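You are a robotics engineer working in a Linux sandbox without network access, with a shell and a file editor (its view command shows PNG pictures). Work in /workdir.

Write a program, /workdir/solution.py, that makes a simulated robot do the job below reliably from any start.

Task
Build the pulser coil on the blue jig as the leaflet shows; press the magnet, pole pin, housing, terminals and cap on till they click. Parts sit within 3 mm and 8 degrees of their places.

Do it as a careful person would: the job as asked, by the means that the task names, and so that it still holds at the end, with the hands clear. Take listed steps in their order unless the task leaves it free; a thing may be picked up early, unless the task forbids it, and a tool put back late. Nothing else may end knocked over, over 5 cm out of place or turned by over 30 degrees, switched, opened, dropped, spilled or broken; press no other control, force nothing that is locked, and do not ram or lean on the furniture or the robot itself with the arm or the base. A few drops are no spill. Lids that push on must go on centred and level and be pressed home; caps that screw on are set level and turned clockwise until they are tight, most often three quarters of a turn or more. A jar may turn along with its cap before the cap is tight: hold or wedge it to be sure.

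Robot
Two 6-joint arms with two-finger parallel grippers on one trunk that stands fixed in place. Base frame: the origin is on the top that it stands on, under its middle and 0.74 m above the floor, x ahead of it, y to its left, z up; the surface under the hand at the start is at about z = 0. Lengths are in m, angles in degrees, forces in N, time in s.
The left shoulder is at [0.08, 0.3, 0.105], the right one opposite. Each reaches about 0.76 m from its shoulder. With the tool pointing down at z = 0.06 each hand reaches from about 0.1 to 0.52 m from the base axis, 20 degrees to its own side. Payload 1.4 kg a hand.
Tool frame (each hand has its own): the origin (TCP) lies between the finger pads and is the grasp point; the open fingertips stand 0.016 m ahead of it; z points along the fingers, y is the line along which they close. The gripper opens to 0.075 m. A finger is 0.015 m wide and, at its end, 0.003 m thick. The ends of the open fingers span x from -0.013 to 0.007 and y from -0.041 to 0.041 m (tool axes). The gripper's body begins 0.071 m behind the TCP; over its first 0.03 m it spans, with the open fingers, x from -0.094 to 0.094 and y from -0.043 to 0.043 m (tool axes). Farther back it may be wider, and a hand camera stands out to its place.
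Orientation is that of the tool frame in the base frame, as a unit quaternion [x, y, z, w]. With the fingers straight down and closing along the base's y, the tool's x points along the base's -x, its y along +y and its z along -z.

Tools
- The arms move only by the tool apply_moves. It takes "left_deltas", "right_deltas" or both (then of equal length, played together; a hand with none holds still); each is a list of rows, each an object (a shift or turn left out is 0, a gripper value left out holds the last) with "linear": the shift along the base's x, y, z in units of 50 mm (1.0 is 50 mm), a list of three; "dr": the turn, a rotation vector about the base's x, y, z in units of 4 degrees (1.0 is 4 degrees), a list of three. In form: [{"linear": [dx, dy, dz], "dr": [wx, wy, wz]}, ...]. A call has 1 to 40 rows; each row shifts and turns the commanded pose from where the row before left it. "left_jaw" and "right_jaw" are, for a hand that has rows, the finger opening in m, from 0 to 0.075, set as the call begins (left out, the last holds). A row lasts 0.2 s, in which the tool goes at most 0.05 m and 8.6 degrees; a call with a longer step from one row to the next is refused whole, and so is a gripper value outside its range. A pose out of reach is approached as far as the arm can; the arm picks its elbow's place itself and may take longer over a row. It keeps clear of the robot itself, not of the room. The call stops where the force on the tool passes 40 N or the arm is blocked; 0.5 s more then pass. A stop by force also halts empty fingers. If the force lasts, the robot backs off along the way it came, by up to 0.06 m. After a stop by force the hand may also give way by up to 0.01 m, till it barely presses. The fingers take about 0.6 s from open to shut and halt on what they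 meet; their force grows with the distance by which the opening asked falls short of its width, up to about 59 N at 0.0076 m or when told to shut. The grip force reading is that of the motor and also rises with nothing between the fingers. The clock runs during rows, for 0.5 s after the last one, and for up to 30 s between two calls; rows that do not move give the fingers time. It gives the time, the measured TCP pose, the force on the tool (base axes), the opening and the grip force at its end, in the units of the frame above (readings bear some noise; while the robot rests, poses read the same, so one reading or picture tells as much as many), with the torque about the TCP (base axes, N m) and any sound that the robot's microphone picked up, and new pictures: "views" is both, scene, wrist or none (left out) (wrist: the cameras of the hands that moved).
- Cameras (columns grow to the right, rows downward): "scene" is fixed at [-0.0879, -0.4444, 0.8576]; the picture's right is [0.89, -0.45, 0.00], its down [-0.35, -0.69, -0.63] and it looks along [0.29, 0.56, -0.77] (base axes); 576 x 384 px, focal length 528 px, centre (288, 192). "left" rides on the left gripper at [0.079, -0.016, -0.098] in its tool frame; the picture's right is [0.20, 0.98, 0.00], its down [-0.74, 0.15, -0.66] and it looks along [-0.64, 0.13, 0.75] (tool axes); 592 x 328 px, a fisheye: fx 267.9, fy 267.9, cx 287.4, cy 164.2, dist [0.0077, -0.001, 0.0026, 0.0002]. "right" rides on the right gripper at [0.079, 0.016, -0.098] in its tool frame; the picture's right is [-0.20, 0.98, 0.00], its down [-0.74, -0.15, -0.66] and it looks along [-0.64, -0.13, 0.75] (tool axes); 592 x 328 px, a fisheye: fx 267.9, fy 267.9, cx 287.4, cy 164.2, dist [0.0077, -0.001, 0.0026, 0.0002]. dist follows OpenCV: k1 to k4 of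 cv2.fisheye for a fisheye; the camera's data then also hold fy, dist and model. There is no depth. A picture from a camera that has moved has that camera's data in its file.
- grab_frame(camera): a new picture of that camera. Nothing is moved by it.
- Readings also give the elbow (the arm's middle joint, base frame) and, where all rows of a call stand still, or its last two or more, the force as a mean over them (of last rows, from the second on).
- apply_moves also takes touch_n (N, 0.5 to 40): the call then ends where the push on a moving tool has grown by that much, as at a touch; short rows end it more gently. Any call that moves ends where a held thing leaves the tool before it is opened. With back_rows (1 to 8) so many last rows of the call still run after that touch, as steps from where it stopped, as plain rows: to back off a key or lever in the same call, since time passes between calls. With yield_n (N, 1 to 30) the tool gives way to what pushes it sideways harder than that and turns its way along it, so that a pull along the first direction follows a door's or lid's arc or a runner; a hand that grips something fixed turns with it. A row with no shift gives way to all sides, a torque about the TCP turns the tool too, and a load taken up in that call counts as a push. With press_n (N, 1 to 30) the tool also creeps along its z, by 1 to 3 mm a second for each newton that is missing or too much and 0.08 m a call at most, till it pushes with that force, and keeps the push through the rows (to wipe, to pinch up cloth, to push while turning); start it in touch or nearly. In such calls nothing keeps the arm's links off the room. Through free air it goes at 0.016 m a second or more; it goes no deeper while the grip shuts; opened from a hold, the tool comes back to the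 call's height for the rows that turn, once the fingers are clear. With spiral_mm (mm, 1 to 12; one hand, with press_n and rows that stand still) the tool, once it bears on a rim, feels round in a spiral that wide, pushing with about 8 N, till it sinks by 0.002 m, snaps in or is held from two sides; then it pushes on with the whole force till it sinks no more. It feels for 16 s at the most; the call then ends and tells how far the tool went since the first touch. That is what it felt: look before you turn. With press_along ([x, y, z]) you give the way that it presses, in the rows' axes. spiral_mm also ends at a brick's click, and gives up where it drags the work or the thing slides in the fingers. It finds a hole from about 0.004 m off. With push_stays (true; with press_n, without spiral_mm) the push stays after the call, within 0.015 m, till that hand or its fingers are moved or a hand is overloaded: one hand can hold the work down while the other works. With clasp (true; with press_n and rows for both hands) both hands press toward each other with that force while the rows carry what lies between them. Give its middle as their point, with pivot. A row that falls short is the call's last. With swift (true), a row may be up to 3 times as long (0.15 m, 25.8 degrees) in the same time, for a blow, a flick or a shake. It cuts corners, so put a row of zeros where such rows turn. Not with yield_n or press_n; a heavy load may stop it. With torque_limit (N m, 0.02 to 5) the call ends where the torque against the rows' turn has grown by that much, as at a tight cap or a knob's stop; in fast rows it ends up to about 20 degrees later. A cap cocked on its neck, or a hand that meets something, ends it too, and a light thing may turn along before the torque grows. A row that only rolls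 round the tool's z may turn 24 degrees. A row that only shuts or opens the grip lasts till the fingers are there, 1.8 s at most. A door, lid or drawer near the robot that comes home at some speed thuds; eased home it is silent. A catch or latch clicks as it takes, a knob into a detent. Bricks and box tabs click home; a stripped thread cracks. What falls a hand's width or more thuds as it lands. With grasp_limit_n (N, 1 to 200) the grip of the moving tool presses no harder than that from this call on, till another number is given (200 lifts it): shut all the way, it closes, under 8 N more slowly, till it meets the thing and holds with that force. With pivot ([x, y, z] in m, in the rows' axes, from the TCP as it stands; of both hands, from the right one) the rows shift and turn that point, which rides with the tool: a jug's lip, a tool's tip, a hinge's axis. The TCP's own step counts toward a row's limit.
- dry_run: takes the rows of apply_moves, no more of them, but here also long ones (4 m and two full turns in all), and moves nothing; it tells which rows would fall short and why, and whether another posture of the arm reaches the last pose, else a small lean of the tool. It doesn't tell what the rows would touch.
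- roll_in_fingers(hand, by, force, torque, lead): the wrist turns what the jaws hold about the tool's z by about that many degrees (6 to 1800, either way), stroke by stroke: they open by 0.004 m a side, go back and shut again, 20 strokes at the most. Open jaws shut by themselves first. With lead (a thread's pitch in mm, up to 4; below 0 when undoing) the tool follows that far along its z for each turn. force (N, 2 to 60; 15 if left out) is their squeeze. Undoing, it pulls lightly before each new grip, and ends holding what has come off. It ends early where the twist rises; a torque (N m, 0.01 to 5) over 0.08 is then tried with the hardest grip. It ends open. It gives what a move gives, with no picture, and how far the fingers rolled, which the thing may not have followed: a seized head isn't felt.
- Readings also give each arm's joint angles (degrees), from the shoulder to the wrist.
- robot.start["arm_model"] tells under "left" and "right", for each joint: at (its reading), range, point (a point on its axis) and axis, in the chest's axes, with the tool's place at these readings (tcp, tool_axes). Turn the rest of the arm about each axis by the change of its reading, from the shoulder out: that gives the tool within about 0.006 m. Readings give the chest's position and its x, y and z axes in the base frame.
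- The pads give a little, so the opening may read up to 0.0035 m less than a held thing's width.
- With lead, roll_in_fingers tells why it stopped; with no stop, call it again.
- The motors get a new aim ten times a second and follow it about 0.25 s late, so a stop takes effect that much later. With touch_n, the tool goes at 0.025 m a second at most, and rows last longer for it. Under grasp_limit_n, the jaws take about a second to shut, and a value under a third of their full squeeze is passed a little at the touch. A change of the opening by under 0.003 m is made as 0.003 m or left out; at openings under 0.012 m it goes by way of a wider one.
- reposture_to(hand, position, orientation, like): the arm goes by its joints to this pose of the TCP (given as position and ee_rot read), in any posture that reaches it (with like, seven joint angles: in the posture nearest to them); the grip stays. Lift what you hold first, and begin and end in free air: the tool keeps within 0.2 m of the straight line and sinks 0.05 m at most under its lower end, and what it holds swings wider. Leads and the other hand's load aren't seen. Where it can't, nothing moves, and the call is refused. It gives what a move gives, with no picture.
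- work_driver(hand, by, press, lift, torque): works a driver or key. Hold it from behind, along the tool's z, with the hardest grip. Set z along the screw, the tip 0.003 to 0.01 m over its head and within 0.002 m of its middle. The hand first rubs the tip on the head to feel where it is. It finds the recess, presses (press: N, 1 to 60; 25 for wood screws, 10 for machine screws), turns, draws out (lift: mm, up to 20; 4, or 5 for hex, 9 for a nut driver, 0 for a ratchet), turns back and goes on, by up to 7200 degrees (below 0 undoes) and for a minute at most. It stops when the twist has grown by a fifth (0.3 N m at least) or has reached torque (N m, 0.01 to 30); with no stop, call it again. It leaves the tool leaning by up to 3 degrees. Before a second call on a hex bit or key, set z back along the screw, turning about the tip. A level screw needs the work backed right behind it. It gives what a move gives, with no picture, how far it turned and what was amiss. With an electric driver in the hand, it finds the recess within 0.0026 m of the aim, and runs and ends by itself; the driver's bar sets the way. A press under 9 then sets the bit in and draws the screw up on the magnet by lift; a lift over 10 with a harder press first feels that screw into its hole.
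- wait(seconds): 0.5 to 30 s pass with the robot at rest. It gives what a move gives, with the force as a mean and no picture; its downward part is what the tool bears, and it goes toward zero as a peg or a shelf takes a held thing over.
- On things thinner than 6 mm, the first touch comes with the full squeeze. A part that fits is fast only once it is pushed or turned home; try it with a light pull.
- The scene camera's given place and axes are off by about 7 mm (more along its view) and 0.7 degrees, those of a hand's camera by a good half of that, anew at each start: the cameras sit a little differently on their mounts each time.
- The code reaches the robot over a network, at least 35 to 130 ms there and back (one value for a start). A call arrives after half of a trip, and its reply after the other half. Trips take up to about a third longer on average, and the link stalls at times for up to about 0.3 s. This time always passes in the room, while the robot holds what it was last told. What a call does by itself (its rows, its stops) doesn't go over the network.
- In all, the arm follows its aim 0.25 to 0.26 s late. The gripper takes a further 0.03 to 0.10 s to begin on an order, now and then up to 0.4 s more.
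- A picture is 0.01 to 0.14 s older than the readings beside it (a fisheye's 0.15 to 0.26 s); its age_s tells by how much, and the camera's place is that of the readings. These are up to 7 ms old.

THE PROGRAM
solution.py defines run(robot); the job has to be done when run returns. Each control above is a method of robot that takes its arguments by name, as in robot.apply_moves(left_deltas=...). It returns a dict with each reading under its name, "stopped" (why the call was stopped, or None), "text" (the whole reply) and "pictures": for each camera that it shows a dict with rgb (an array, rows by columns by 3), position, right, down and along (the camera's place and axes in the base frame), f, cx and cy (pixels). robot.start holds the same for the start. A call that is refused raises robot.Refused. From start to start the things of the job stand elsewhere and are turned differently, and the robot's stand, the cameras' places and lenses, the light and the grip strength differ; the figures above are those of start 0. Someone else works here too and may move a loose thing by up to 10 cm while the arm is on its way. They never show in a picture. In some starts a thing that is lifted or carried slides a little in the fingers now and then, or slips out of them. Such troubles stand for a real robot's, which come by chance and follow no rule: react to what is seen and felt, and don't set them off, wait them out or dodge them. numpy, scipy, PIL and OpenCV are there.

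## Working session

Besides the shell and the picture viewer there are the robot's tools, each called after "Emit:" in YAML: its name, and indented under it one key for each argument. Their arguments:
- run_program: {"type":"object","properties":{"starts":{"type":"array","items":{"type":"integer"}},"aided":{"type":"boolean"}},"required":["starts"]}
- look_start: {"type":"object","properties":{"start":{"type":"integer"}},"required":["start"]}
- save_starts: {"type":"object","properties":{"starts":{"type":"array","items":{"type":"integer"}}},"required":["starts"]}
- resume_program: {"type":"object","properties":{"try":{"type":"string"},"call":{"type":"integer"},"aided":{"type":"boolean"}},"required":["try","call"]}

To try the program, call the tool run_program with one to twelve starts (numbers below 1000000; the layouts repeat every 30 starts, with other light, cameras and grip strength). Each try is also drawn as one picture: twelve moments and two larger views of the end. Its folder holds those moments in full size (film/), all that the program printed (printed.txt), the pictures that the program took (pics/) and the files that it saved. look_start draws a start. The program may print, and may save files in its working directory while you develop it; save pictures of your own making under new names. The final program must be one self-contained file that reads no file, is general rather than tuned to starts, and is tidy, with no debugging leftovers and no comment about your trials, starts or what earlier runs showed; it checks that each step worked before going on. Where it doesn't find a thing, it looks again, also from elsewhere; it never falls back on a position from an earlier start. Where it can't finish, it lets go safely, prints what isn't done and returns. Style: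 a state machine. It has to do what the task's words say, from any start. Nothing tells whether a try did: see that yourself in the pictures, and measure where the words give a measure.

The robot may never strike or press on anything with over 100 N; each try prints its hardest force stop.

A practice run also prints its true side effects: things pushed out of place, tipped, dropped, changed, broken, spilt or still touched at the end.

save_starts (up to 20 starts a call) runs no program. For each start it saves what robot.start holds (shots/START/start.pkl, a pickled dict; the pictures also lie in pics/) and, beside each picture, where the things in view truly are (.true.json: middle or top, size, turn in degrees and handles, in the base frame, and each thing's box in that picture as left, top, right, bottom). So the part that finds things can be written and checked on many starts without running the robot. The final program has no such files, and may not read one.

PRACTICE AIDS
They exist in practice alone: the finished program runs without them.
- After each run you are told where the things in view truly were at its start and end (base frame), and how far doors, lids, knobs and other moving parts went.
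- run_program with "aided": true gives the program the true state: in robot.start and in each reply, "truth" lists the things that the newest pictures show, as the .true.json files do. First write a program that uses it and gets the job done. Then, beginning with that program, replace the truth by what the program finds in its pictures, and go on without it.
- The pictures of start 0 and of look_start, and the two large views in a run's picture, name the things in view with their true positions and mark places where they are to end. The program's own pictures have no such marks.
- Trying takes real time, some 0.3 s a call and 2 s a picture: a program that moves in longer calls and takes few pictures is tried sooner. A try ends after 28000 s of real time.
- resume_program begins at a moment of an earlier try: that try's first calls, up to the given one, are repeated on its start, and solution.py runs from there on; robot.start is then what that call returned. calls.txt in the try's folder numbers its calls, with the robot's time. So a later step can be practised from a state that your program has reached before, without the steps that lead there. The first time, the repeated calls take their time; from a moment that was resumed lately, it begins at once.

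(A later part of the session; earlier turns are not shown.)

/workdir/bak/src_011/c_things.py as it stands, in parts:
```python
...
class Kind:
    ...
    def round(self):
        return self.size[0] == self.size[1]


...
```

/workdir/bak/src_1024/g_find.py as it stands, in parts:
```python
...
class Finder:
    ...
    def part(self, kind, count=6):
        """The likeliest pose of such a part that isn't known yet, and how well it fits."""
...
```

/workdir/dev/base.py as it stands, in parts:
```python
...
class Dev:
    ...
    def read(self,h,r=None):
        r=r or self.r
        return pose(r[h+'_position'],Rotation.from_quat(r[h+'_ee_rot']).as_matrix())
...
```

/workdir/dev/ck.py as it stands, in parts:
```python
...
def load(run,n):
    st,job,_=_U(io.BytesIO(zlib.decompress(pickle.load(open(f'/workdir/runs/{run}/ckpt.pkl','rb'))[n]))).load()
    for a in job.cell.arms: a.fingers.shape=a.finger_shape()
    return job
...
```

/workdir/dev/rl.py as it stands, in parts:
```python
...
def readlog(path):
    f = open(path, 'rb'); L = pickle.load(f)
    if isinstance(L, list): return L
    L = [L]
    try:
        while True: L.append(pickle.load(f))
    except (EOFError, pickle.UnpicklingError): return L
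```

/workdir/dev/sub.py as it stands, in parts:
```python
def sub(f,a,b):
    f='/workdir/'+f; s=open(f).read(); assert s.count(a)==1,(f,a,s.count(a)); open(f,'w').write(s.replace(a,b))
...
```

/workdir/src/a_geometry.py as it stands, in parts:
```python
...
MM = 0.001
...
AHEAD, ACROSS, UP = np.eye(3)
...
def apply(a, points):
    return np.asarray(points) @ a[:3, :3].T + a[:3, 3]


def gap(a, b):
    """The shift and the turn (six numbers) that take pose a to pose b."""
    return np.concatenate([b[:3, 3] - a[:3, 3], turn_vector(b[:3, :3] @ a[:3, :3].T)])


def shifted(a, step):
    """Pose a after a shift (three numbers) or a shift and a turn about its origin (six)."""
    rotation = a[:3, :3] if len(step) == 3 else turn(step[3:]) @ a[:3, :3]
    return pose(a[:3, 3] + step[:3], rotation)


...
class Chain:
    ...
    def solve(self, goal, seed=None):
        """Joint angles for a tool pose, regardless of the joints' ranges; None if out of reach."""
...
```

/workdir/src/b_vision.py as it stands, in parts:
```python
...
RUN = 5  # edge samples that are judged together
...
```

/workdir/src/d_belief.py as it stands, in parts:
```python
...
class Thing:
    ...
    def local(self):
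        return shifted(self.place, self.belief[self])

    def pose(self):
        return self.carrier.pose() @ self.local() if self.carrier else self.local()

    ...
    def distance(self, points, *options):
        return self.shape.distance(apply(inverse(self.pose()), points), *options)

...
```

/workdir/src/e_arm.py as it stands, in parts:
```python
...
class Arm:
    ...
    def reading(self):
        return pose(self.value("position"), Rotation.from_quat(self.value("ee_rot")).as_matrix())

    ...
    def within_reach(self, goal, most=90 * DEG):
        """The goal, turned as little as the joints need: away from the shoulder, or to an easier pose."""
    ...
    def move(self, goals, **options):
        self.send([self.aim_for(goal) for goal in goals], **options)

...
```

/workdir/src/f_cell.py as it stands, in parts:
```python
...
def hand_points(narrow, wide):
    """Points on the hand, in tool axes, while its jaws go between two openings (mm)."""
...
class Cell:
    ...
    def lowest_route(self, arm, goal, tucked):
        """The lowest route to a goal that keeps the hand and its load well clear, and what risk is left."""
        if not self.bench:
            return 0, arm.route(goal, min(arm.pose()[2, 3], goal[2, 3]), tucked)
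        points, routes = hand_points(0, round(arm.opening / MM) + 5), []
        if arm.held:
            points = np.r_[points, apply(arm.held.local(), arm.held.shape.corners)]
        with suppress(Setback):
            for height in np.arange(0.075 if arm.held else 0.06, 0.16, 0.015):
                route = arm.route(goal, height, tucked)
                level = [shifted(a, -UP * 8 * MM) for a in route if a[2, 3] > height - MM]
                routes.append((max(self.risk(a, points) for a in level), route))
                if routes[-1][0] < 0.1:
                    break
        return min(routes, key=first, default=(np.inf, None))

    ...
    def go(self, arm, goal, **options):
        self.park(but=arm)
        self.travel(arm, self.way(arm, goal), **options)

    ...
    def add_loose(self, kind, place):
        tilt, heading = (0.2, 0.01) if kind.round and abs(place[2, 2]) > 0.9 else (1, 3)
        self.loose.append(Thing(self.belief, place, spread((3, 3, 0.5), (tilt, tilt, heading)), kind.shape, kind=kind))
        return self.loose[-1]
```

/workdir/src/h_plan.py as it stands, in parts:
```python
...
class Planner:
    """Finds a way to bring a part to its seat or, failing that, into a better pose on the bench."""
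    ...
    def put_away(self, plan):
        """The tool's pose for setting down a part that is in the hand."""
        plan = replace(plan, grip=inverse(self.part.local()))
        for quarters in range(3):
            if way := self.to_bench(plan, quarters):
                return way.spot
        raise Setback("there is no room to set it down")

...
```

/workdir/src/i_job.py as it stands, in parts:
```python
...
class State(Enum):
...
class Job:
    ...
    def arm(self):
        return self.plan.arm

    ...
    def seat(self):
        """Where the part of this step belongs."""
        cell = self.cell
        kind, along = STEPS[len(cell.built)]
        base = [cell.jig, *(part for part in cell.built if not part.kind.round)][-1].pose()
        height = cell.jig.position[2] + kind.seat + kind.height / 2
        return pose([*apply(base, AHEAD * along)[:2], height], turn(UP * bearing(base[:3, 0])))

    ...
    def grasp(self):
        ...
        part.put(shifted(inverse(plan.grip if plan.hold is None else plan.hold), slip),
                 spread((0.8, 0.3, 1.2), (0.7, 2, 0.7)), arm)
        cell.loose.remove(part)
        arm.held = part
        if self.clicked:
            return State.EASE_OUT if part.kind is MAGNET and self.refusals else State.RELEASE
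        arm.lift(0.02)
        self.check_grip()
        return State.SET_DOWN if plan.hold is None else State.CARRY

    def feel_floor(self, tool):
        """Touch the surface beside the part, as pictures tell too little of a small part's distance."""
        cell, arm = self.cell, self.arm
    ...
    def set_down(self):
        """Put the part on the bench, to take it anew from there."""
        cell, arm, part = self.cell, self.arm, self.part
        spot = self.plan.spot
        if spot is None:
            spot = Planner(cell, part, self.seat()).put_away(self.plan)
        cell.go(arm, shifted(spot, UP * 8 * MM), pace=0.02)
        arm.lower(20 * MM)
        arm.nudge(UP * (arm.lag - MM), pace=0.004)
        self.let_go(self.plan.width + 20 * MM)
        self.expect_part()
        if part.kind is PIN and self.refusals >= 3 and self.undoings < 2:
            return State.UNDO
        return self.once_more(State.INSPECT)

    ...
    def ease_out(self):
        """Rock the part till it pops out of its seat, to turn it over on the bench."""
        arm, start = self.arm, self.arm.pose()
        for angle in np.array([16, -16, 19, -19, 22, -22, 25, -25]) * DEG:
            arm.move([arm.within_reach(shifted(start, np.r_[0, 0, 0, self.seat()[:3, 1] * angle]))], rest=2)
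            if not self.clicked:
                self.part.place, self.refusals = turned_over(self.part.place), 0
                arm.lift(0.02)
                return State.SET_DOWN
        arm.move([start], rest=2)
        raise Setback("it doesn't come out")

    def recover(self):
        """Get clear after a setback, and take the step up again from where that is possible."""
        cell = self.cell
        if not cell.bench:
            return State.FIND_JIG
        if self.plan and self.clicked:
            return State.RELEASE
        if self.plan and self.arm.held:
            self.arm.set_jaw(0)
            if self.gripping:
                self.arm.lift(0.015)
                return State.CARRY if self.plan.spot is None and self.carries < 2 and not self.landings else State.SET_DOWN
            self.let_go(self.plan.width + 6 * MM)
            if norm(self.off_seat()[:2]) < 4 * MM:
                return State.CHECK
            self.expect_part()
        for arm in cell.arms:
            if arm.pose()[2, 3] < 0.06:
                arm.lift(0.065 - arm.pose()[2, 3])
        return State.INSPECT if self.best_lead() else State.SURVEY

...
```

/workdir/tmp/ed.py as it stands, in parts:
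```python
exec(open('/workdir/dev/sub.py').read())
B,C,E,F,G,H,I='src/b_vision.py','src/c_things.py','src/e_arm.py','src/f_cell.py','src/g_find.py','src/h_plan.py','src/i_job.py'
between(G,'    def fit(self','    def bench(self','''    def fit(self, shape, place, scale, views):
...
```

```bash
cd /workdir && ls runs/026_start125; cat dev/rl.py; cat dev/tr; cat dev/hooks.py
```

```text
calls.txt
ckpt.pkl
dbg.txt
film
film.png
log.pkl
pics
printed.txt
shots.pkl
solution.py
views.pkl
import pickle
def readlog(path):
    f = open(path, 'rb'); L = pickle.load(f)
    if isinstance(L, list): return L
    L = [L]
    try:
        while True: L.append(pickle.load(f))
    except (EOFError, pickle.UnpicklingError): return L
#!/usr/bin/env python3
# dev/tr RUN a b : commanded vs measured steps
import sys,pickle,numpy as np
np.set_printoptions(precision=1,suppress=True,linewidth=170)
exec(open('/workdir/dev/rl.py').read()); L=readlog(f'/workdir/runs/{sys.argv[1]}/log.pkl'); a,b=int(sys.argv[2]),int(sys.argv[3]); last={}
for i,(n,k,r) in enumerate(L[:b+1]):
    if n not in('apply_moves','start'): continue
    for h in('left','right'):
        p=np.array(r[h+'_position'])*1e3
        if h+'_deltas' in k and i>=a:
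            print(i,h[0],'cmd',np.sum([d['linear'] for d in k[h+'_deltas']],0)*50,len(k[h+'_deltas']),'went',p-last[h],'F',np.array(r[h+'_ft_force']),'w',round(r[h+'_gripper_width']*1e3,1),'t',r['clock'])
        last[h]=p


import pickle, time, traceback
np.set_printoptions(precision=1, suppress=True, linewidth=170)
U = np.r_[[1e3] * 3, [57.3] * 3]
class Recorder:
    def __init__(self, robot):
        self.robot, self.start, self.Refused = robot, robot.start, robot.Refused
        self.file = open('log.pkl', 'wb'); pickle.dump(('start', {}, dict(robot.start)), self.file); self.truth = robot.start.get('truth'); self.n = 0; self.t0 = time.time(); self.all = list(self.truth or [])
    def __getattr__(self, name):
        def f(**kw):
            if self.n > 1100 or time.time() - self.t0 > 2700: raise RuntimeError('dev cap')
            r = getattr(self.robot, name)(**kw)
            self.n += 1
            if not isinstance(self.robot, Replay): pickle.dump((name, kw, dict(r)), self.file); self.file.flush()
            if r.get('truth') and r.get('pictures'):
                self.truth = r['truth']
                self.all = [t for t in self.all if not any(u['name'] == t['name'] and (('terminal' not in t['name'] and 'plug' not in t['name']) or norm(np.subtract(u['centre'], t['centre'])) < .01) for u in self.truth)] + self.truth
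            extra = [l for l in r['text'].split('\n') if not l.startswith(('left_', 'right_', 'chest', 'clock', 'stops so far', 'pictures')) and 'joints allow' not in l]
            if extra and (name != 'dry_run' or 'short by' in r['text']) and name != 'grab_frame': dbg('    ##', name, r.get('stopped') or '', ' | '.join(extra)[:300 if name != 'dry_run' else 120])
            return r
        return f
def readlog(path):
    f = open(path, 'rb'); L = pickle.load(f)
    if isinstance(L, list): return L
    L = [L]
    with suppress(EOFError, pickle.UnpicklingError):
        while True: L.append(pickle.load(f))
    return L
class Replay:
    class Refused(Exception): pass
    class End(BaseException): pass
    def __init__(self, path):
        self.log = readlog(path); self.start = self.log[0][2]; self.i = 0
    def __getattr__(self, name):
        def f(**kw):
            self.i += 1
            if self.i >= len(self.log) or self.log[self.i][0] != name: raise Replay.End(f'{self.i} {name}')
            return self.log[self.i][2]
        return f
REC = JOB = None; LINES = []; SHOTS = []; LAST = [None]; VIEWS = []
def dbg(*a):
    LINES.append(f'[{REC.n}] ' + ' '.join(f'{x:.2f}' if isinstance(x, float) else ' '.join(str(x).split(' ')) for x in a))
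NAMES = {'bracket': 'coil bracket', 'magnet': 'round magnet', 'pole pin': 'pole pin', 'bobbin': 'wound bobbin', 'housing': 'coil housing', 'terminal': 'green terminal', 'cap': 'red pole cap'}
def truth_of(kind, near):
    c = [t for t in REC.truth or [] if t['name'] == NAMES[kind.name]]
    return min(c, key=lambda t: norm(t['centre'] - near)) if c else None
def true_jig():
    yp = min([t for t in REC.all if t['name'] == 'yellow plug'], key=lambda t: t['centre'][1])['centre']
    return np.array([yp[0] - .061, yp[1] - .322, JIG_TOP])
_match = match
def match(view, shape, expected, ways, blockers, *a, **k):
    m = _match(view, shape, expected, ways, blockers, *a, **k)
    LAST[0] = (m, expected, blockers)
    return m
_photo = Cell.photo
def photo(self, arm):
    v = _photo(self, arm); v.n = REC.n; VIEWS.append([v.n, v.pose, arm.opening, inverse(arm.camera.local()), STATE[0], JOB.kind.name if len(self.built) < 8 else ''])
    return v
Cell.photo = photo
_sight = Cell.sight
def sight(self, arm, view, thing, *a, **k):
    r = _sight(self, arm, view, thing, *a, **k)
    m, e, bl = LAST[0]; VIEWS[-1][1] = view.pose
    name = thing.kind.name if thing.kind else 'jig' if thing is self.jig else 'fingers'
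    if m:
        s = ''
        if thing.kind:
            p = thing.pose(); t = truth_of(thing.kind, p[:3, 3]); j = self.jig.pose()[:3, 3]
            s = f' at {(p[:3, 3] - j * [1, 1, 0]) * 1e3} tilt {tilt_of(p) / DEG:.1f}' + (f" true {(t['centre'] - true_jig() * [1, 1, 0]) * 1e3} {t['tilt']}" if t else '')
        dbg(f'  {arm.name[0]} see', name, 'ok' if r else 'NO', f'sc {m.score:.2f} sh {m.share:.2f} su {m.surprise:.0f}', gap(view.pose @ e, view.pose @ m.place) * U, s)
        SHOTS.append((REC.n, getattr(view, 'n', 0), arm.name, name, bool(r), m.score, Outline(view, thing.shape, m.place, bl).at.astype(np.float32), m.place))
    else: dbg(f'  {arm.name[0]} see', name, 'out of view')
    return r
Cell.sight = sight
STATE = ['']
def _wrap(cls, name, after=None, before=None):
    f = getattr(cls, name)
    def g(self, *a, **k):
        if before: before(self, *a, **k)
        try: r = f(self, *a, **k)
        except Setback as s:
            if before: dbg('!!! setback', s)
            raise
        if after: after(self, r, *a, **k)
        return r
    setattr(cls, name, g)
import io, zlib, base64
CKPT = {}; RESUME = None
class _P(pickle.Pickler):
    def persistent_id(self, o):
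        if o is REC: return ('g', 'REC')
        if isinstance(o, type) and globals().get(o.__name__) is o and o.__module__ == __name__: return ('g', o.__name__)
        for i, (k, _) in enumerate(STEPS):
            if o is k: return ('k', i)
            if o is k.shape: return ('s', i)
        if isinstance(o, Shape): return ('j', 0) if o is JIG else ('g', 'STRAP') if o is STRAP else ('g', 'RIG') if o is RIG else ('b', BOARDS.index(o)) if o in BOARDS else ('f', 0)
class _U(pickle.Unpickler):
    def persistent_load(self, p):
        return globals()[p[1]] if p[0] == 'g' else STEPS[p[1]][0] if p[0] == 'k' else STEPS[p[1]][0].shape if p[0] == 's' else JIG if p[0] == 'j' else BOARDS[p[1]] if p[0] == 'b' else finger_shape(20)
def _save(n):
    b = io.BytesIO(); _P(b).dump((n, JOB, REC.all)); CKPT[REC.n] = zlib.compress(b.getvalue())
def _enter(n):
    def f(self):
        if n == STATE[0] == 'INSERT': return
        STATE[0] = n; _save(n); dbg('==', n, self.kind.name if len(self.cell.built) < 8 else '', f'cpu {time.process_time():.0f}')
    return f
def _state(tag):
    j = JOB; a = j.arm
    dbg('   ', tag, 'off', j.off_seat() * U, 'F', a.force, 'lag', (gap(a.reading, a.aim) * U)[:3], 'w', a.opening * 1e3)
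def install():
    for s in State:
        if hasattr(Job, s.name.lower()): _wrap(Job, s.name.lower(), before=_enter(s.name))
    _wrap(Arm, 'lower', lambda s, r, *a: _state('lowered') if STATE[0] not in ('GRASP', 'SET_DOWN') else dbg('    floor', r, 'tips', apply(s.pose(), FINGERTIP)[:, 2] * 1e3, s.force, s.lag * 1e3))
    _wrap(Job, 'check_grip', lambda s, r: STATE[0] == 'GRASP' and dbg('    grip', s.arm.opening * 1e3, s.arm.value('gripper_force'), '' if s.arm.held else gap(s.part.pose() @ s.plan.grip, s.arm.pose()) * U))
    _wrap(Arm, 'push', lambda s, r, j, p, f: _state(f'push {f}'))
    _wrap(Finder, 'leads', lambda s, r, k, c: r and r[0].merit > -.12 and dbg('    lead', k.name, *[f'{l.merit:.2f} {((l.place[:3, 3] - JOB.cell.jig.position * [1, 1, 0]) * 1e3).round()} t{tilt_of(l.place) / DEG:.0f}' + (f' h{bearing(l.place[:3, 2]) / DEG:.0f}' if l.place[2, 2] < .5 else '') for l in r[:3] if l.merit > -.12]))
    _wrap(Finder, 'find_boards', lambda s, r: dbg('    boards', len(s.cell.boards), 'rig', s.cell.rig and ((apply(s.cell.rig.pose(), s.cell.rig.shape.corners[[0, -1]]) - s.cell.jig.position)[:, :2].ravel() * 1e3).round()))
    _wrap(Planner, 'best', lambda s, p: dbg('  plan', p.arm.name, 'at', s.place[:3, 3] * 1e3, 'tilt', round(tilt_of(s.place) / DEG), 'lean', round(np.arcsin((s.place @ p.grip)[2, 0]) / DEG), 'heading', round(bearing((s.place @ p.grip)[:3, 1]) / DEG - 90), 'w', round(p.width * 1e3), round(p.opening * 1e3), 'cost', float(p.cost), 'risk', float(s.risk(s.place @ p.grip, p.width, p.opening)),
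        *(('seat heading', round(bearing((s.seat @ p.hold)[:3, 1]) / DEG - 90)) if p.hold is not None else ('spot', p.spot[:3, 3] * 1e3, round(np.arcsin(p.spot[2, 0]) / DEG)))))
def run(robot):
    global REC, JOB
    REC = Recorder(robot); t0 = time.time(); install()
    try:
        if RESUME:
            n, JOB, REC.all = _U(io.BytesIO(zlib.decompress(base64.b64decode(RESUME)))).load()
            for a in JOB.cell.arms: a.fingers.shape = a.finger_shape()
            JOB.find_jig = lambda: (JOB.__dict__.pop('find_jig'), State[n])[1]
        else: JOB = Job(REC)
        JOB.run()
    except Exception: dbg(traceback.format_exc()); print(LINES[-1][-300:])
    finally:
        dbg(f'real {time.time() - t0:.0f} s cpu {time.process_time():.0f}')
        pickle.dump(CKPT, open('ckpt.pkl', 'wb'))
        pickle.dump(SHOTS, open('shots.pkl', 'wb')); pickle.dump((VIEWS, JOB.cell.jig and JOB.cell.jig.pose()), open('views.pkl', 'wb')); open('dbg.txt', 'w').write('\n'.join(LINES) + '\n')
```

```bash
cd /workdir && python3 - <<'E'
import pickle,numpy as np
np.set_printoptions(precision=1,suppress=True,linewidth=170)
exec(open('dev/rl.py').read()); L=readlog('runs/026_start125/log.pkl')
for i in [24,25,26,27,28,29,293,294,295,296,297,298,299,300,301,305,306]:
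    n,k,r=L[i]
    d=k.get('right_deltas')
    s=''
    if d: s=f"rows {len(d)} lin {np.sum([x['linear'] for x in d],0)*50} rot {np.sum([x['dr'] for x in d],0)*4}"
    extra=[l for l in r['text'].split('\n') if not l.startswith(('left_','right_','chest','clock','stops so far','pictures'))]
    print(i,n,s,'|',(np.array(r['right_position'])*1e3, r['right_ft_force'], r['right_wrist_torque'], r['right_joint angles'], r['right_gripper_width']) if 'right_position' in r else '', ' '.join(extra)[:400])
E
```

```text
24 apply_moves rows 2 lin [-0.3 -0.3 -0.1] rot [-0.2  0.2  0. ] | (array([343.5, -99.4,  45.5]), [0.1, 0.9, 2.0], [-0.03, -0.02, -0.01], [35.1, 31.6, 0.0, 83.0, 69.0, 89.7, 0.2], 0.0239) right joints allow a turn about the tool's z of: [120.0, -120.0]
25 apply_moves rows 8 lin [0. 0. 0.] rot [0. 0. 0.] | (array([ 343.6, -100.3,   45.4]), [0.1, 0.8, 1.3], [-0.09, 0.0, -0.01], [35.1, 31.6, 0.0, 83.0, 69.0, 89.9, 0.3], 0.0124) right joints allow a turn about the tool's z of: [120.0, -120.0]
26 apply_moves rows 5 lin [ 1.5 -1.   5.2] rot [-16.   -1.    1.3] | (array([344.1, -98. ,  53.4]), [0.9, -0.3, 0.3], [0.01, -0.01, -0.01], [40.0, 40.6, 0.0, 69.8, 82.3, 101.0, 5.7], 0.0124) right joints allow a turn about the tool's z of: [110.0, -130.0] heard: pop stopped in row 5 (right hand): the force on the tool passed its limit at 40 N (the readings are from after the stop); the commanded pose is now the measured one
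27 apply_moves rows 3 lin [0. 0. 0.] rot [0. 0. 0.] | (array([344.1, -98. ,  53.3]), [0.3, -0.9, -0.1], [0.01, 0.03, -0.04], [40.0, 40.6, 0.0, 69.8, 82.3, 101.0, 5.7], 0.0124) right joints allow a turn about the tool's z of: [110.0, -130.0]
28 reposture_to  | (array([343. , -97.8,  63.8]), [1.7, 1.4, -0.6], [0.01, 0.04, 0.01], [40.1, 39.0, 0.0, 69.8, 82.8, 101.0, 5.6], 0.0124) 
29 apply_moves rows 1 lin [ 0. -0. -0.] rot [-0.  0.  0.] | (array([344. , -98.1,  65.4]), [0.4, 0.6, 0.4], [-0.03, 0.01, -0.03], [39.9, 38.6, 0.0, 69.9, 82.5, 101.0, 5.7], 0.0124) right joints allow a turn about the tool's z of: [110.0, -130.0]
293 apply_moves rows 2 lin [-1.6 -0.5 -2. ] rot [-0.1  0.1  0.1] | (array([343.4, -98.5,  45.7]), [2.1, 0.0, 1.6], [0.01, 0.01, 0.03], [35.5, 32.0, 0.0, 82.3, 69.5, 90.2, -0.1], 0.0236) right joints allow a turn about the tool's z of: [120.0, -120.0]
294 apply_moves rows 8 lin [0. 0. 0.] rot [0. 0. 0.] | (array([343.1, -98.2,  45.7]), [1.2, -0.5, 1.7], [-0.03, -0.03, 0.0], [35.4, 32.0, 0.0, 82.3, 69.5, 90.0, -0.1], 0.0124) right joints allow a turn about the tool's z of: [120.0, -120.0]
295 apply_moves rows 5 lin [ 4.5 -2.9  4.6] rot [-16.1  -1.    1. ] | (array([345.2, -96.9,  51.5]), [-1.3, -0.2, 2.0], [0.06, 0.03, -0.01], [40.2, 41.1, 0.0, 69.5, 82.1, 101.4, 5.5], 0.0124) right joints allow a turn about the tool's z of: [110.0, -130.0] heard: pop
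296 apply_moves rows 4 lin [ 0.4  1.6 21.8] rot [ 2.9 -1.9 -0. ] | (array([345.4, -98.7,  65.2]), [0.3, 0.1, -0.5], [-0.02, 0.03, 0.01], [39.9, 38.9, 0.0, 69.4, 82.9, 101.3, 5.3], 0.0124) right joints allow a turn about the tool's z of: [110.0, -120.0]
297 dry_run rows 14 lin [-154.7   59.7  -40.4] rot [12.3  6.7 32.8] |  every row is in reach
298 apply_moves rows 20 lin [-154.5   66.7  -40.4] rot [12.3  6.6 32.8] | (array([193.8, -32.9,  47.4]), [0.7, 0.5, 11.5], [0.08, 0.05, 0.01], [64.2, 20.2, 0.0, 99.0, 63.5, 90.2, -4.7], 0.0124) right joints allow a turn about the tool's z of: [130.0, -110.0]
299 apply_moves rows 3 lin [0. 0. 0.] rot [0. 0. 0.] | (array([193.8, -32.8,  47.4]), [-0.3, -0.5, 11.9], [0.02, 0.03, 0.0], [64.2, 20.2, 0.0, 99.0, 63.5, 90.2, -4.7], 0.0124) right joints allow a turn about the tool's z of: [130.0, -110.0]
300 apply_moves rows 6 lin [ 3.2 -2.4 33. ] rot [ 0.9 -0.9 -0.2] | (array([193.6, -35.9,  59.4]), [-0.7, 0.5, -1.0], [0.01, -0.03, 0.0], [64.1, 19.2, 0.0, 97.7, 66.1, 90.3, -4.9], 0.0124) right joints allow a turn about the tool's z of: [130.0, -110.0]
301 apply_moves rows 3 lin [0. 0. 0.] rot [0. 0. 0.] | (array([194.3, -36.3,  59.8]), [-0.2, 0.3, -0.9], [0.03, 0.01, 0.01], [63.9, 19.2, 0.0, 97.6, 66.3, 90.3, -5.0], 0.0124) right joints allow a turn about the tool's z of: [130.0, -110.0]
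305 dry_run rows 7 lin [ -4.5   1.4 -57.1] rot [-0.5  0.7  0.2] |  every row is in reach
306 apply_moves rows 6 lin [ -4.3   8.3 -57.1] rot [-0.5  0.7  0.2] | (array([193.5, -33.1,  47.6]), [0.5, 0.9, 10.7], [0.01, 0.05, 0.01], [64.2, 20.5, 0.0, 98.7, 64.0, 90.1, -4.8], 0.0124) right joints allow a turn about the tool's z of: [130.0, -120.0]
```

```bash
cd /workdir && cat dev/sub.py dev/build.py && cp -r src bak/src_026 && python3 - <<'E'
exec(open('dev/sub.py').read())
import re
p='src/i_job.py'; s=open(p).read()
def rep(a,b):
    global s
    assert s.count(a)==1,a
    s=s.replace(a,b)
rep('''        spot = self.plan.spot
        if spot is None:
            spot = Planner(cell, part, self.seat()).put_away(self.plan)
        cell.go(''','''        spot, self.plan = self.plan.spot, replace(self.plan, hold=None, spot=None)
        if spot is None:
            spot = Planner(cell, part, self.seat()).put_away(self.plan)
        cell.add_loose(part.kind, spot @ part.local())
        cell.go(''')
rep('''"""Put the part on the bench, to take it anew from there."""''','''"""Put the part on the bench, to take it anew from there. A spot that was tried counts as taken."""''')
rep('''            arm.move([arm.within_reach(shifted(start, np.r_[0, 0, 0, self.seat()[:3, 1] * angle]))], rest=2)
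''','''            with suppress(Setback):  # the jerk of the pop may stop the arm
                arm.move([arm.within_reach(shifted(start, np.r_[0, 0, 0, self.seat()[:3, 1] * angle]))], rest=2)
''')
rep('''                return State.SET_DOWN
        arm.move([start], rest=2)''','''                return State.SET_DOWN
            if arm.stopped:
                break
        arm.move([start], rest=2)''')
rep('''                return State.CARRY if self.plan.spot is None and self.carries < 2 and not self.landings else State.SET_DOWN''',
'''                onward = self.plan.hold is not None and self.carries < 2 and not self.landings
                return State.CARRY if onward else State.SET_DOWN''')
open(p,'w').write(s)
E
python3 dev/build.py x 023_start125:236
```

```text
def sub(f,a,b):
    f='/workdir/'+f; s=open(f).read(); assert s.count(a)==1,(f,a,s.count(a)); open(f,'w').write(s.replace(a,b))
def between(f,a,z,b):
    f='/workdir/'+f; s=open(f).read(); assert s.count(a)==1,(f,a,s.count(a)); i=s.index(a); j=s.index(z,i+len(a)); open(f,'w').write(s[:i]+b+s[j:])
# build.py [extra dev files...] [RUN:CALL]   -> solution.py (dev build);  build.py final -> plain program
import sys, glob, pickle, base64, os
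os.chdir('/workdir')
s = ''.join(open(f).read() for f in sorted(glob.glob('src/*.py')))
if sys.argv[1:] != ['final']:
    s += open('dev/hooks.py').read()
    for a in sys.argv[1:]:
        if ':' in a:
            run, n = a.split(':'); s += f"RESUME = {base64.b64encode(pickle.load(open(f'runs/{run}/ckpt.pkl', 'rb'))[int(n)])!r}\n"
        else: s += open(f'dev/{a}.py').read()
compile(s, 'solution.py', 'exec'); open('solution.py', 'w').write(s)
```

Emit:
resume_program:
  try: "023_start125"
  call: 236
  aided: true

```text
start 125: the program ran to its end; ended at 1203 s after 572 calls; force stops 0; side effects: none; picture: runs/027_start125/film.png
truly, at the start (base frame, m): coil bracket middle [0.465, 0.106, 0.006], turned 106.0 degrees; wound bobbin middle [0.157, 0.047, 0.007], turned 34.0 degrees; round magnet middle [0.434, 0.12, 0.005], turned -178.0 degrees; pole pin middle [0.436, 0.198, 0.013], turned -163.0 degrees; coil housing middle [0.45, -0.181, 0.015], turned 147.0 degrees; green terminal middle [0.241, -0.335, 0.013], turned -28.0 degrees; red pole cap middle [0.437, -0.069, 0.006], turned 12.0 degrees; yellow plug middle [0.401, 0.288, 0.007], turned -90.0 degrees; white plug middle [0.401, 0.352, 0.007], turned -90.0 degrees; yellow plug middle [0.401, 0.232, 0.007], turned -90.0 degrees; short parts board middle [0.352, -0.262, 0.009], turned -92.0 degrees; white plug middle [0.401, 0.408, 0.007], turned -90.0 degrees; yellow lead middle [0.285, 0.26, 0.003]; white lead middle [0.285, 0.38, 0.003]; green plug middle [0.401, 0.47, 0.006], turned -90.0 degrees; coil leaflet middle [0.589, -0.173, 0.133], turned -90.0 degrees
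truly, at the end (base frame, m): coil bracket middle [0.34, -0.09, 0.022], turned 90.0 degrees; wound bobbin middle [0.342, -0.09, 0.035], turned 5.0 degrees; round magnet middle [0.27, -0.097, 0.008], turned -26.0 degrees; pole pin middle [0.277, -0.081, 0.005], turned -21.0 degrees; coil housing middle [0.45, -0.181, 0.015], turned 147.0 degrees; green terminal middle [0.231, -0.273, 0.013], turned 120.0 degrees; green terminal middle [0.241, -0.335, 0.013], turned -28.0 degrees; red pole cap middle [0.437, -0.069, 0.006], turned 12.0 degrees; white lead middle [0.285, 0.38, 0.003]; yellow lead middle [0.285, 0.26, 0.003]; white plug middle [0.401, 0.352, 0.007], turned -90.0 degrees; short parts board middle [0.352, -0.262, 0.009], turned -92.0 degrees; yellow plug middle [0.401, 0.288, 0.007], turned -90.0 degrees; white plug middle [0.401, 0.408, 0.007], turned -90.0 degrees; green plug middle [0.401, 0.47, 0.006], turned -90.0 degrees; long parts board middle [0.317, 0.071, 0.005], turned -79.0 degrees
bobbin: it doesn't sit right
bobbin: it isn't in sight
bobbin: it isn't in sight
bobbin: it isn't in sight
bobbin: it isn't in sight
bobbin: it isn't in sight
bobbin: it isn't in sight
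bobbin: something holds the right arm back
bobbin: something holds the right arm back
bobbin: something holds the right arm back
bobbin: something holds the right arm back
bobbin: something holds the right arm back
bobbin: something holds the right arm back
Not done: bobbin, housing, terminal, terminal, cap
```

```bash
cd /workdir; dev/s 027_start125; grep -n "heard" runs/027_start125/dbg.txt | cut -c1-120
```

```text
0:D 8:UNDO pole pin 8:G 24:EASE_OUT magnet 32:D 39:I magnet 45:G 64:D 72:I magnet 81:G 104:D 112:I magnet 123:G 146:C 155:N 165:P 170:I pole pin 178:G 203:C 212:N 218:P 224:I bobbin 230:G 250:C 259:N 275:P 280! it doesn't sit right 280:I bobbin 286:I bobbin 286! it isn't in sight 286:I bobbin 295:I bobbin 295! it isn't in sight 295:SURVEY 335:I bobbin 344:I bobbin 353:I bobbin 353! it isn't in sight 353:SURVEY 393:I bobbin 402:I bobbin 411:I bobbin 411! it isn't in sight 411:SURVEY 451:I bobbin 451! it isn't in sight 451:SURVEY 491:I bobbin 500:I bobbin 509:I bobbin 509! it isn't in sight 509:SURVEY 549:I bobbin 558:I bobbin 560! something holds the right arm back 560:I bobbin 562! something holds the right arm back 562:I bobbin 564! something holds the right arm back 564:I bobbin 566! something holds the right arm back 566:I bobbin 568! something holds the right arm back 568:I bobbin 570! something holds the right arm back 570:FINISH bobbin 
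11:[31]     ## apply_moves  heard: pop
65:[164]     ## apply_moves  heard: snap
101:[220]     ## apply_moves  heard: snap
110:[226]     ## apply_moves  heard: pop
```

```bash
cd /workdir && cat > dev/c <<'E'
#!/usr/bin/env python3
# dev/c RUN a b : raw calls
import pickle,sys,numpy as np
np.set_printoptions(precision=1,suppress=True,linewidth=170)
exec(open('/workdir/dev/rl.py').read()); L=readlog(f'/workdir/runs/{sys.argv[1]}/log.pkl')
for i in range(int(sys.argv[2]),min(int(sys.argv[3])+1,len(L))):
    n,k,r=L[i]
    h='left' if 'left_deltas' in k or k.get('hand')=='left' or k.get('camera')=='left' else 'right'
    d=k.get(h+'_deltas'); s=''
    if d: s=f"rows {len(d)} lin {np.sum([x['linear'] for x in d],0)*50} rot {np.sum([x['dr'] for x in d],0)*4}"
    extra=[l for l in r['text'].split('\n') if not l.startswith(('left_','right_','chest','clock','stops so far','pictures')) and 'joints allow' not in l]
    print(i,h[0],n[:5],s,k.get(h+'_jaw',''),'|',*((np.array(r[h+'_position'])*1e3, r[h+'_ft_force'], np.array(r[h+'_joint angles']).round().astype(int), r[h+'_gripper_width']) if h+'_position' in r and n!='grab_frame' else ''), ' '.join(extra)[:200] if n!='grab_frame' else '')
E
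chmod +x dev/c; dev/q 027_start125 170 232 '##'; dev/c 027_start125 219 230
```

```text
[170] bracket ok 0.49 at [-0.5 -0.1 22.4] t0.3 true [0 0 22] 0
[170] magnet ok 0.65 at [-0.9 0 28.2] t0.0 true [0 0 28] 0
[170] == INSPECT pole pin
[178] lead pole pin 0.11 [-168 67 12] t0
[178] == GRASP pole pin
[182] plan right at [188.5 -18 12.5] t0 lean 0 heading 60 17 cost 0.16 risk 0.00 seat heading 32
[185] pole pin ok 0.44 at [-166.7 70 12.5] t0.0 true [-165 70 13] 0
[191] pole pin ok 0.49 at [-166.5 70.3 12.6] t0.0 true [-165 70 13] 0
[195] floor True tips [1.6 2.2] [0.2 -0.2 5.5] 7.20
[203] grip 5.60 51.3 
[203] == CARRY pole pin
[206] pole pin ok 0.66 at [-2.4 0 60.5] t0.2 true [-2 0 60] 0
[206] pole pin ok 0.67 at [-2.6 -0.1 61] t0.2 true [-2 0 60] 0
[206] bracket ok 0.49 at [-0.6 -0 22.3] t0.3 true [0 0 22] 0
[211] lowered off [0.5 -0.4 2.2] F7.5
[212] pole pin ok 0.82 at [-0 -0.6 46.8] t1.0 true [0 0 47] 1
[212] bracket ok 0.51 at [-0.3 -0.2 22.2] t0.3 true [0 0 22] 0
[212] == INSERT pole pin
[217] lowered off [0.6 0.2 -0] F6.7
[218] pole pin ok 0.82 at [0.5 -0.2 46.6] t0.5 true [1 0 47] 0
[218] bracket ok 0.51 at [0 -0.1 22.2] t0.3 true [1 0 22] 0
[218] == PRESS pole pin
[219] push 10 off [0.6 -0.3 0.5] F13.6
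[220] push 17 off [0.3 0.1 -0.2] F19.4
[221] push 1 off [0.1 -0.2 -1.7] F2.5
[221] == RELEASE pole pin
[223] == CHECK pole pin
[224] bracket ok 0.50 at [0 -0.1 22.2] t0.3 true [0 0 22] 0
[224] pole pin ok 0.48 at [0 -0.1 46.6] t0.0 true [0 0 46] 0
[224] == INSPECT bobbin
[230] lead bobbin 0.23 [-186 137 7] t0
[230] == GRASP bobbin
[232] plan right at [170 51.2 6.5] t0 lean 0 heading 74 32 cost 1.29 risk 0.08 seat heading 46
219 r apply rows 5 lin [  4.3   0.3 -14.7] rot [ 0.1 -0.1  0.7]  | [345.1 -99.3  61. ] [1.1, 0.3, 13.6] [35 32  0 79 73 90  0] 0.0056 
220 r apply rows 5 lin [  2.5   1.7 -15.4] rot [-0.1  0.1  0. ]  | [344.8 -99.   59.6] [0.0, 0.1, 19.4] [35 32  0 79 73 90  0] 0.0056 heard: snap
221 r apply rows 10 lin [-6.4 -4.4 35. ] rot [ 0.3 -0.4 -0. ]  | [344.6 -99.3  60.2] [-0.4, 1.5, 2.5] [35 32  0 80 73 90  0] 0.0056 
222 r apply rows 3 lin [0. 0. 0.] rot [0. 0. 0.] 0.013000000000000001 | [344.5 -99.8  57.7] [0.4, 0.2, -0.3] [35 32  0 80 72 90 -1] 0.0124 
223 r apply rows 5 lin [-0.7 -0.9 27.3] rot [0.1 0.  0.5]  | [ 343.7 -101.3   80.2] [-1.3, -0.2, -0.1] [35 32  0 75 78 90 -1] 0.0124 
224 r grab_   | 
225 r dry_r rows 13 lin [-188.8  113.7  -27.3] rot [ 5.3 -8.7 16.3]  | every row is in reach
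226 r apply rows 10 lin [-188.7  120.7  -27.3] rot [ 5.3 -8.7 16.3] 0.075 | [156.6  19.6  57.8] [0.3, -0.2, 0.1] [72 20  0 96 59 94 20] 0.0747 heard: pop
227 r grab_   | 
228 r dry_r rows 12 lin [14.2 -7.1  0.3] rot [ 1.5  3.1 50.4]  | every row is in reach
229 r apply rows 9 lin [14.3 -0.2  0.3] rot [ 1.5  3.1 50.4] 0.075 | [171.6  18.3  57.1] [-0.5, -0.1, -0.4] [ 73  19   0  97  59  86 -30] 0.0747 
230 r grab_   | 
```

```bash
cd /workdir && cat dev/ck.py; cat src/d_belief.py | sed -n 55,109p; python3 - <<'E'
exec(open('dev/ck.py').read())
import time
J=load('027_start125',224); c=J.cell; a=c.arms[0]
print(a.pose()[:3,3]*1e3, a.reading[:3,3]*1e3, a.opening)
L=readlog('runs/027_start125/log.pkl'); r=L[226][2]
q=a.chain.solve(pose(np.array(r['right_position']),Rotation.from_quat(r['right_ee_rot']).as_matrix()))
j0=a.joints; a.joints=q; goal=a.pose(); a.joints=j0
t=time.time(); risk,route=c.lowest_route(a,goal,False); print(risk,len(route),time.time()-t)
pin=c.built[-1]
route=[a.pose()]+route
for p,n in zip(route[:4],route[1:]):
    for f in (0,.25,.5,.75):
        t=shifted(p,gap(p,n)*f)
        print(t[:3,3]*1e3,[round(pin.distance(apply(t,hand_points(w,w))).min()*1e3,1) for w in (12,30,50,75)])
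E
```

```text
# exec this; load(run, call) -> Job from a checkpoint (offline)
exec(open('/workdir/dev/u2.py').read()); exec(open('/workdir/dev/hooks.py').read())
np.set_printoptions(precision=2,suppress=True,linewidth=170)
def load(run,n):
    st,job,_=_U(io.BytesIO(zlib.decompress(pickle.load(open(f'/workdir/runs/{run}/ckpt.pkl','rb'))[n]))).load()
    for a in job.cell.arms: a.fingers.shape=a.finger_shape()
    return job
def replay(run,n):
    """Job at checkpoint n with its robot replaying the log from there."""
    global REC,JOB
    import os; os.chdir('/workdir/tmp')
    r=Replay(f'/workdir/runs/{run}/log.pkl'); r.i=n; REC=Recorder(r); REC.n=n; JOB=load(run,n); return JOB
        self.correct(rates, before, 0 * before, error)


class Thing:
    """Something whose pose is known more or less, in the room or on a carrier."""

    def __init__(self, belief, place, scale, shape=None, carrier=None, kind=None):
        self.belief, self.shape, self.kind = belief, shape, kind
        self.put(place, scale, carrier)

    def put(self, place, scale, carrier=None):
        self.place, self.carrier = place, carrier
        self.belief.reset(self, scale)

    @property
    def keys(self):
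        return [self] + (self.carrier.keys if self.carrier else [])

    def local(self):
        return shifted(self.place, self.belief[self])

    def pose(self):
        return self.carrier.pose() @ self.local() if self.carrier else self.local()

    @property
    def position(self):
        return self.pose()[:3, 3]

    def distance(self, points, *options):
        return self.shape.distance(apply(inverse(self.pose()), points), *options)

    def find(self, camera, view, others, least):
        """Look for it in a camera's picture and, if that share of its outline shows, learn from it."""
        def where():
            return inverse(camera.pose()) @ self.pose()

        expected = where()
        rates = self.belief.rates(where, camera.keys + self.keys)
        ray, size = expected[:3, 3], np.ptp(self.shape.points, axis=(0, 1)).max()
        blur = norm(ray) / view.focal[0] * 0.15
        depth = (2.5 if size > 0.04 else 14) * blur / size  # a small thing's size and tilt in a picture are deceptive
        noise = block_diag(np.eye(3) * blur ** 2 + np.outer(ray, ray) * depth ** 2, np.eye(3) * (1.6 * depth) ** 2)
        before = rates @ self.belief.cov @ rates.T + noise
        ways = np.linalg.cholesky(before).T
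        back, line = inverse(camera.pose()), np.linspace(camera.position, self.position, 20)
        blockers = [(other.shape, back @ other.pose(), 0.6 * MM if other.carrier and other.carrier is camera.carrier else -0.3 * MM)
                    for other in others if other is not self and other.distance(line).min() < 0.7 * size]
        found = match(view, self.shape, expected, ways, blockers + view.blockers)
        if not found or found.score < least or found.surprise > 60:
            return None
        after = ways.T @ np.linalg.solve(found.certainty + np.eye(6), ways)
        self.belief.correct(rates, before, after, gap(expected, found.place))
        return found


[354.48 -87.38  78.93] [ 343.7 -101.3   80.2] 0.0124
0.08575173605948683 10 0.02147960662841797
[354.48 -87.38  78.93] [np.float64(4.8), np.float64(10.9), np.float64(20.8), np.float64(29.8)]
[350.15 -82.28  78.4 ] [np.float64(4.3), np.float64(6.3), np.float64(15.5), np.float64(26.2)]
[345.81 -77.18  77.88] [np.float64(3.8), np.float64(3.8), np.float64(9.0), np.float64(21.4)]
[341.47 -72.07  77.35] [np.float64(7.1), np.float64(3.3), np.float64(4.2), np.float64(14.8)]
[337.13 -66.97  76.82] [np.float64(13.0), np.float64(4.8), np.float64(2.8), np.float64(8.1)]
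[332.45 -62.22  76.3 ] [np.float64(18.8), np.float64(10.7), np.float64(3.0), np.float64(3.2)]
[327.76 -57.47  75.77] [np.float64(23.7), np.float64(16.4), np.float64(7.8), np.float64(1.9)]
[323.07 -52.72  75.25] [np.float64(29.4), np.float64(22.0), np.float64(13.1), np.float64(3.3)]
[318.38 -47.96  74.72] [np.float64(34.4), np.float64(27.0), np.float64(18.7), np.float64(8.0)]
[313.37 -43.58  74.2 ] [np.float64(40.6), np.float64(32.5), np.float64(24.2), np.float64(13.8)]
[308.36 -39.2   73.67] [np.float64(43.6), np.float64(38.1), np.float64(30.1), np.float64(19.3)]
[303.35 -34.82  73.14] [np.float64(50.1), np.float64(41.7), np.float64(35.0), np.float64(24.8)]
[298.34 -30.45  72.62] [np.float64(52.2), np.float64(47.7), np.float64(40.8), np.float64(30.1)]
[293.04 -26.46  72.09] [np.float64(58.8), np.float64(51.4), np.float64(44.1), np.float64(35.5)]
[287.73 -22.48  71.57] [np.float64(63.0), np.float64(56.3), np.float64(50.5), np.float64(40.2)]
[282.43 -18.49  71.04] [np.float64(67.1), np.float64(62.5), np.float64(52.7), np.float64(44.4)]
```

```bash
cd /workdir && python3 - <<'E'
exec(open('dev/sub.py').read())
sub('src/f_cell.py','''        points, routes = hand_points(0, round(arm.opening / MM) + 5), []
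        if arm.held:
            points = np.r_[points, apply(arm.held.local(), arm.held.shape.corners)]
''','''        points, routes = np.r_[hand_points(0, 75), hand_points(25, 50)], []
        if arm.held:
            points = np.r_[hand_points(0, round(arm.opening / MM) + 5), apply(arm.held.local(), arm.held.shape.corners)]
''')
sub('src/f_cell.py','''                level = [shifted(a, -UP * 8 * MM) for a in route if a[2, 3] > height - MM]
''','''                level = [shifted(a, -UP * 8 * MM) for a in [arm.pose(), *route] if a[2, 3] > height - MM]
                level += [shifted(a, gap(a, b) / 2) for a, b in zip(level, level[1:])]
''')
exec(open('dev/ck.py').read())
import time
J=load('027_start125',224); c=J.cell; a=c.arms[0]
L=readlog('runs/027_start125/log.pkl'); r=L[226][2]
q=a.chain.solve(pose(np.array(r['right_position']),Rotation.from_quat(r['right_ee_rot']).as_matrix()))
j0=a.joints; a.joints=q; goal=a.pose(); a.joints=j0
t=time.time(); risk,route=c.lowest_route(a,goal,False); print(risk,len(route),time.time()-t,[round(p[2,3]*1e3) for p in route])
E
dev/q 027_start125 549 572 '##'; dev/c 027_start125 556 564
```

```text
0.0003337764462778771 13 0.15850353240966797 [92, 105, 105, 105, 105, 105, 105, 105, 105, 105, 105, 82, 59]
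[549] boards 2 rig [106 316 211 716]
[549] lead cap 0.50 [95 23 6] t0
[549] lead terminal 0.34 [-98 -247 12] t0
[549] lead terminal 0.29 [-108 -185 12] t0
[549] lead housing 0.17 [111 -90 14] t90 h58
[549] lead bobbin 0.06 [202 -167 11] t90 h-154 0.05 [224 -216 7] t0 0.03 [222 -196 7] t0
[549] == INSPECT bobbin
[558] lead cap 0.14 [269 -189 7] t90 h86
[558] lead terminal 0.10 [260 -220 12] t0 0.01 [280 -223 5] t90 h161
[558] lead terminal 0.02 [268 -180 5] t90 h-45
[558] == INSPECT bobbin
[560] !!! setback something holds the right arm back
[560] == RECOVER bobbin
[560] == INSPECT bobbin
[562] !!! setback something holds the right arm back
[562] == RECOVER bobbin
[562] == INSPECT bobbin
[564] !!! setback something holds the right arm back
[564] == RECOVER bobbin
[564] == INSPECT bobbin
[566] !!! setback something holds the right arm back
[566] == RECOVER bobbin
[566] == INSPECT bobbin
[568] !!! setback something holds the right arm back
[568] == RECOVER bobbin
[568] == INSPECT bobbin
[570] !!! setback something holds the right arm back
[570] == FINISH bobbin
[572] real 1088 s
556 r dry_r rows 9 lin [ 0.4 -4.8 -0.6] rot [ 11.3   1.2 -22.5]  | every row is in reach
557 r apply rows 7 lin [ 0.5  1.9 -0.6] rot [ 11.2   1.2 -22.5] 0.075 | [ 539.  -252.1   91.3] [3.6, 0.4, 1.7] [ 4 53  0 34 81 87  6] 0.0747 
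558 r grab_   | 
559 r dry_r rows 12 lin [ 10.3 -48.1 -34.7] rot [ -1.5   1.6 -32. ]  | every row is in reach
560 r apply rows 13 lin [ 10.4 -41.3 -34.7] rot [ -1.5   1.6 -32. ] 0.075 | [ 550.5 -294.8   81.3] [-5.3, 0.8, 5.4] [ 0 53  0 37 78 96 33] 0.0744 
561 r dry_r rows 10 lin [ -1.9 -11.4   0.1] rot [-1.9 -0.1 18.3]  | every row is in reach
562 r apply rows 8 lin [-1.8 -4.6  0.1] rot [-2.  -0.1 18.3] 0.075 | [ 550.8 -299.4   75.9] [-6.5, -1.2, 3.6] [ 0 52  0 40 74 93 14] 0.0747 
563 r dry_r rows 8 lin [-0.  -6.9  0. ] rot [ 0.  -0.   0.5]  | every row is in reach
564 r apply rows 6 lin [-0.  -0.2  0. ] rot [-0.  -0.   0.5] 0.075 | [ 548.7 -301.1   74.7] [-3.9, 0.6, 4.3] [ 0 52  0 40 75 93 14] 0.0747 
```

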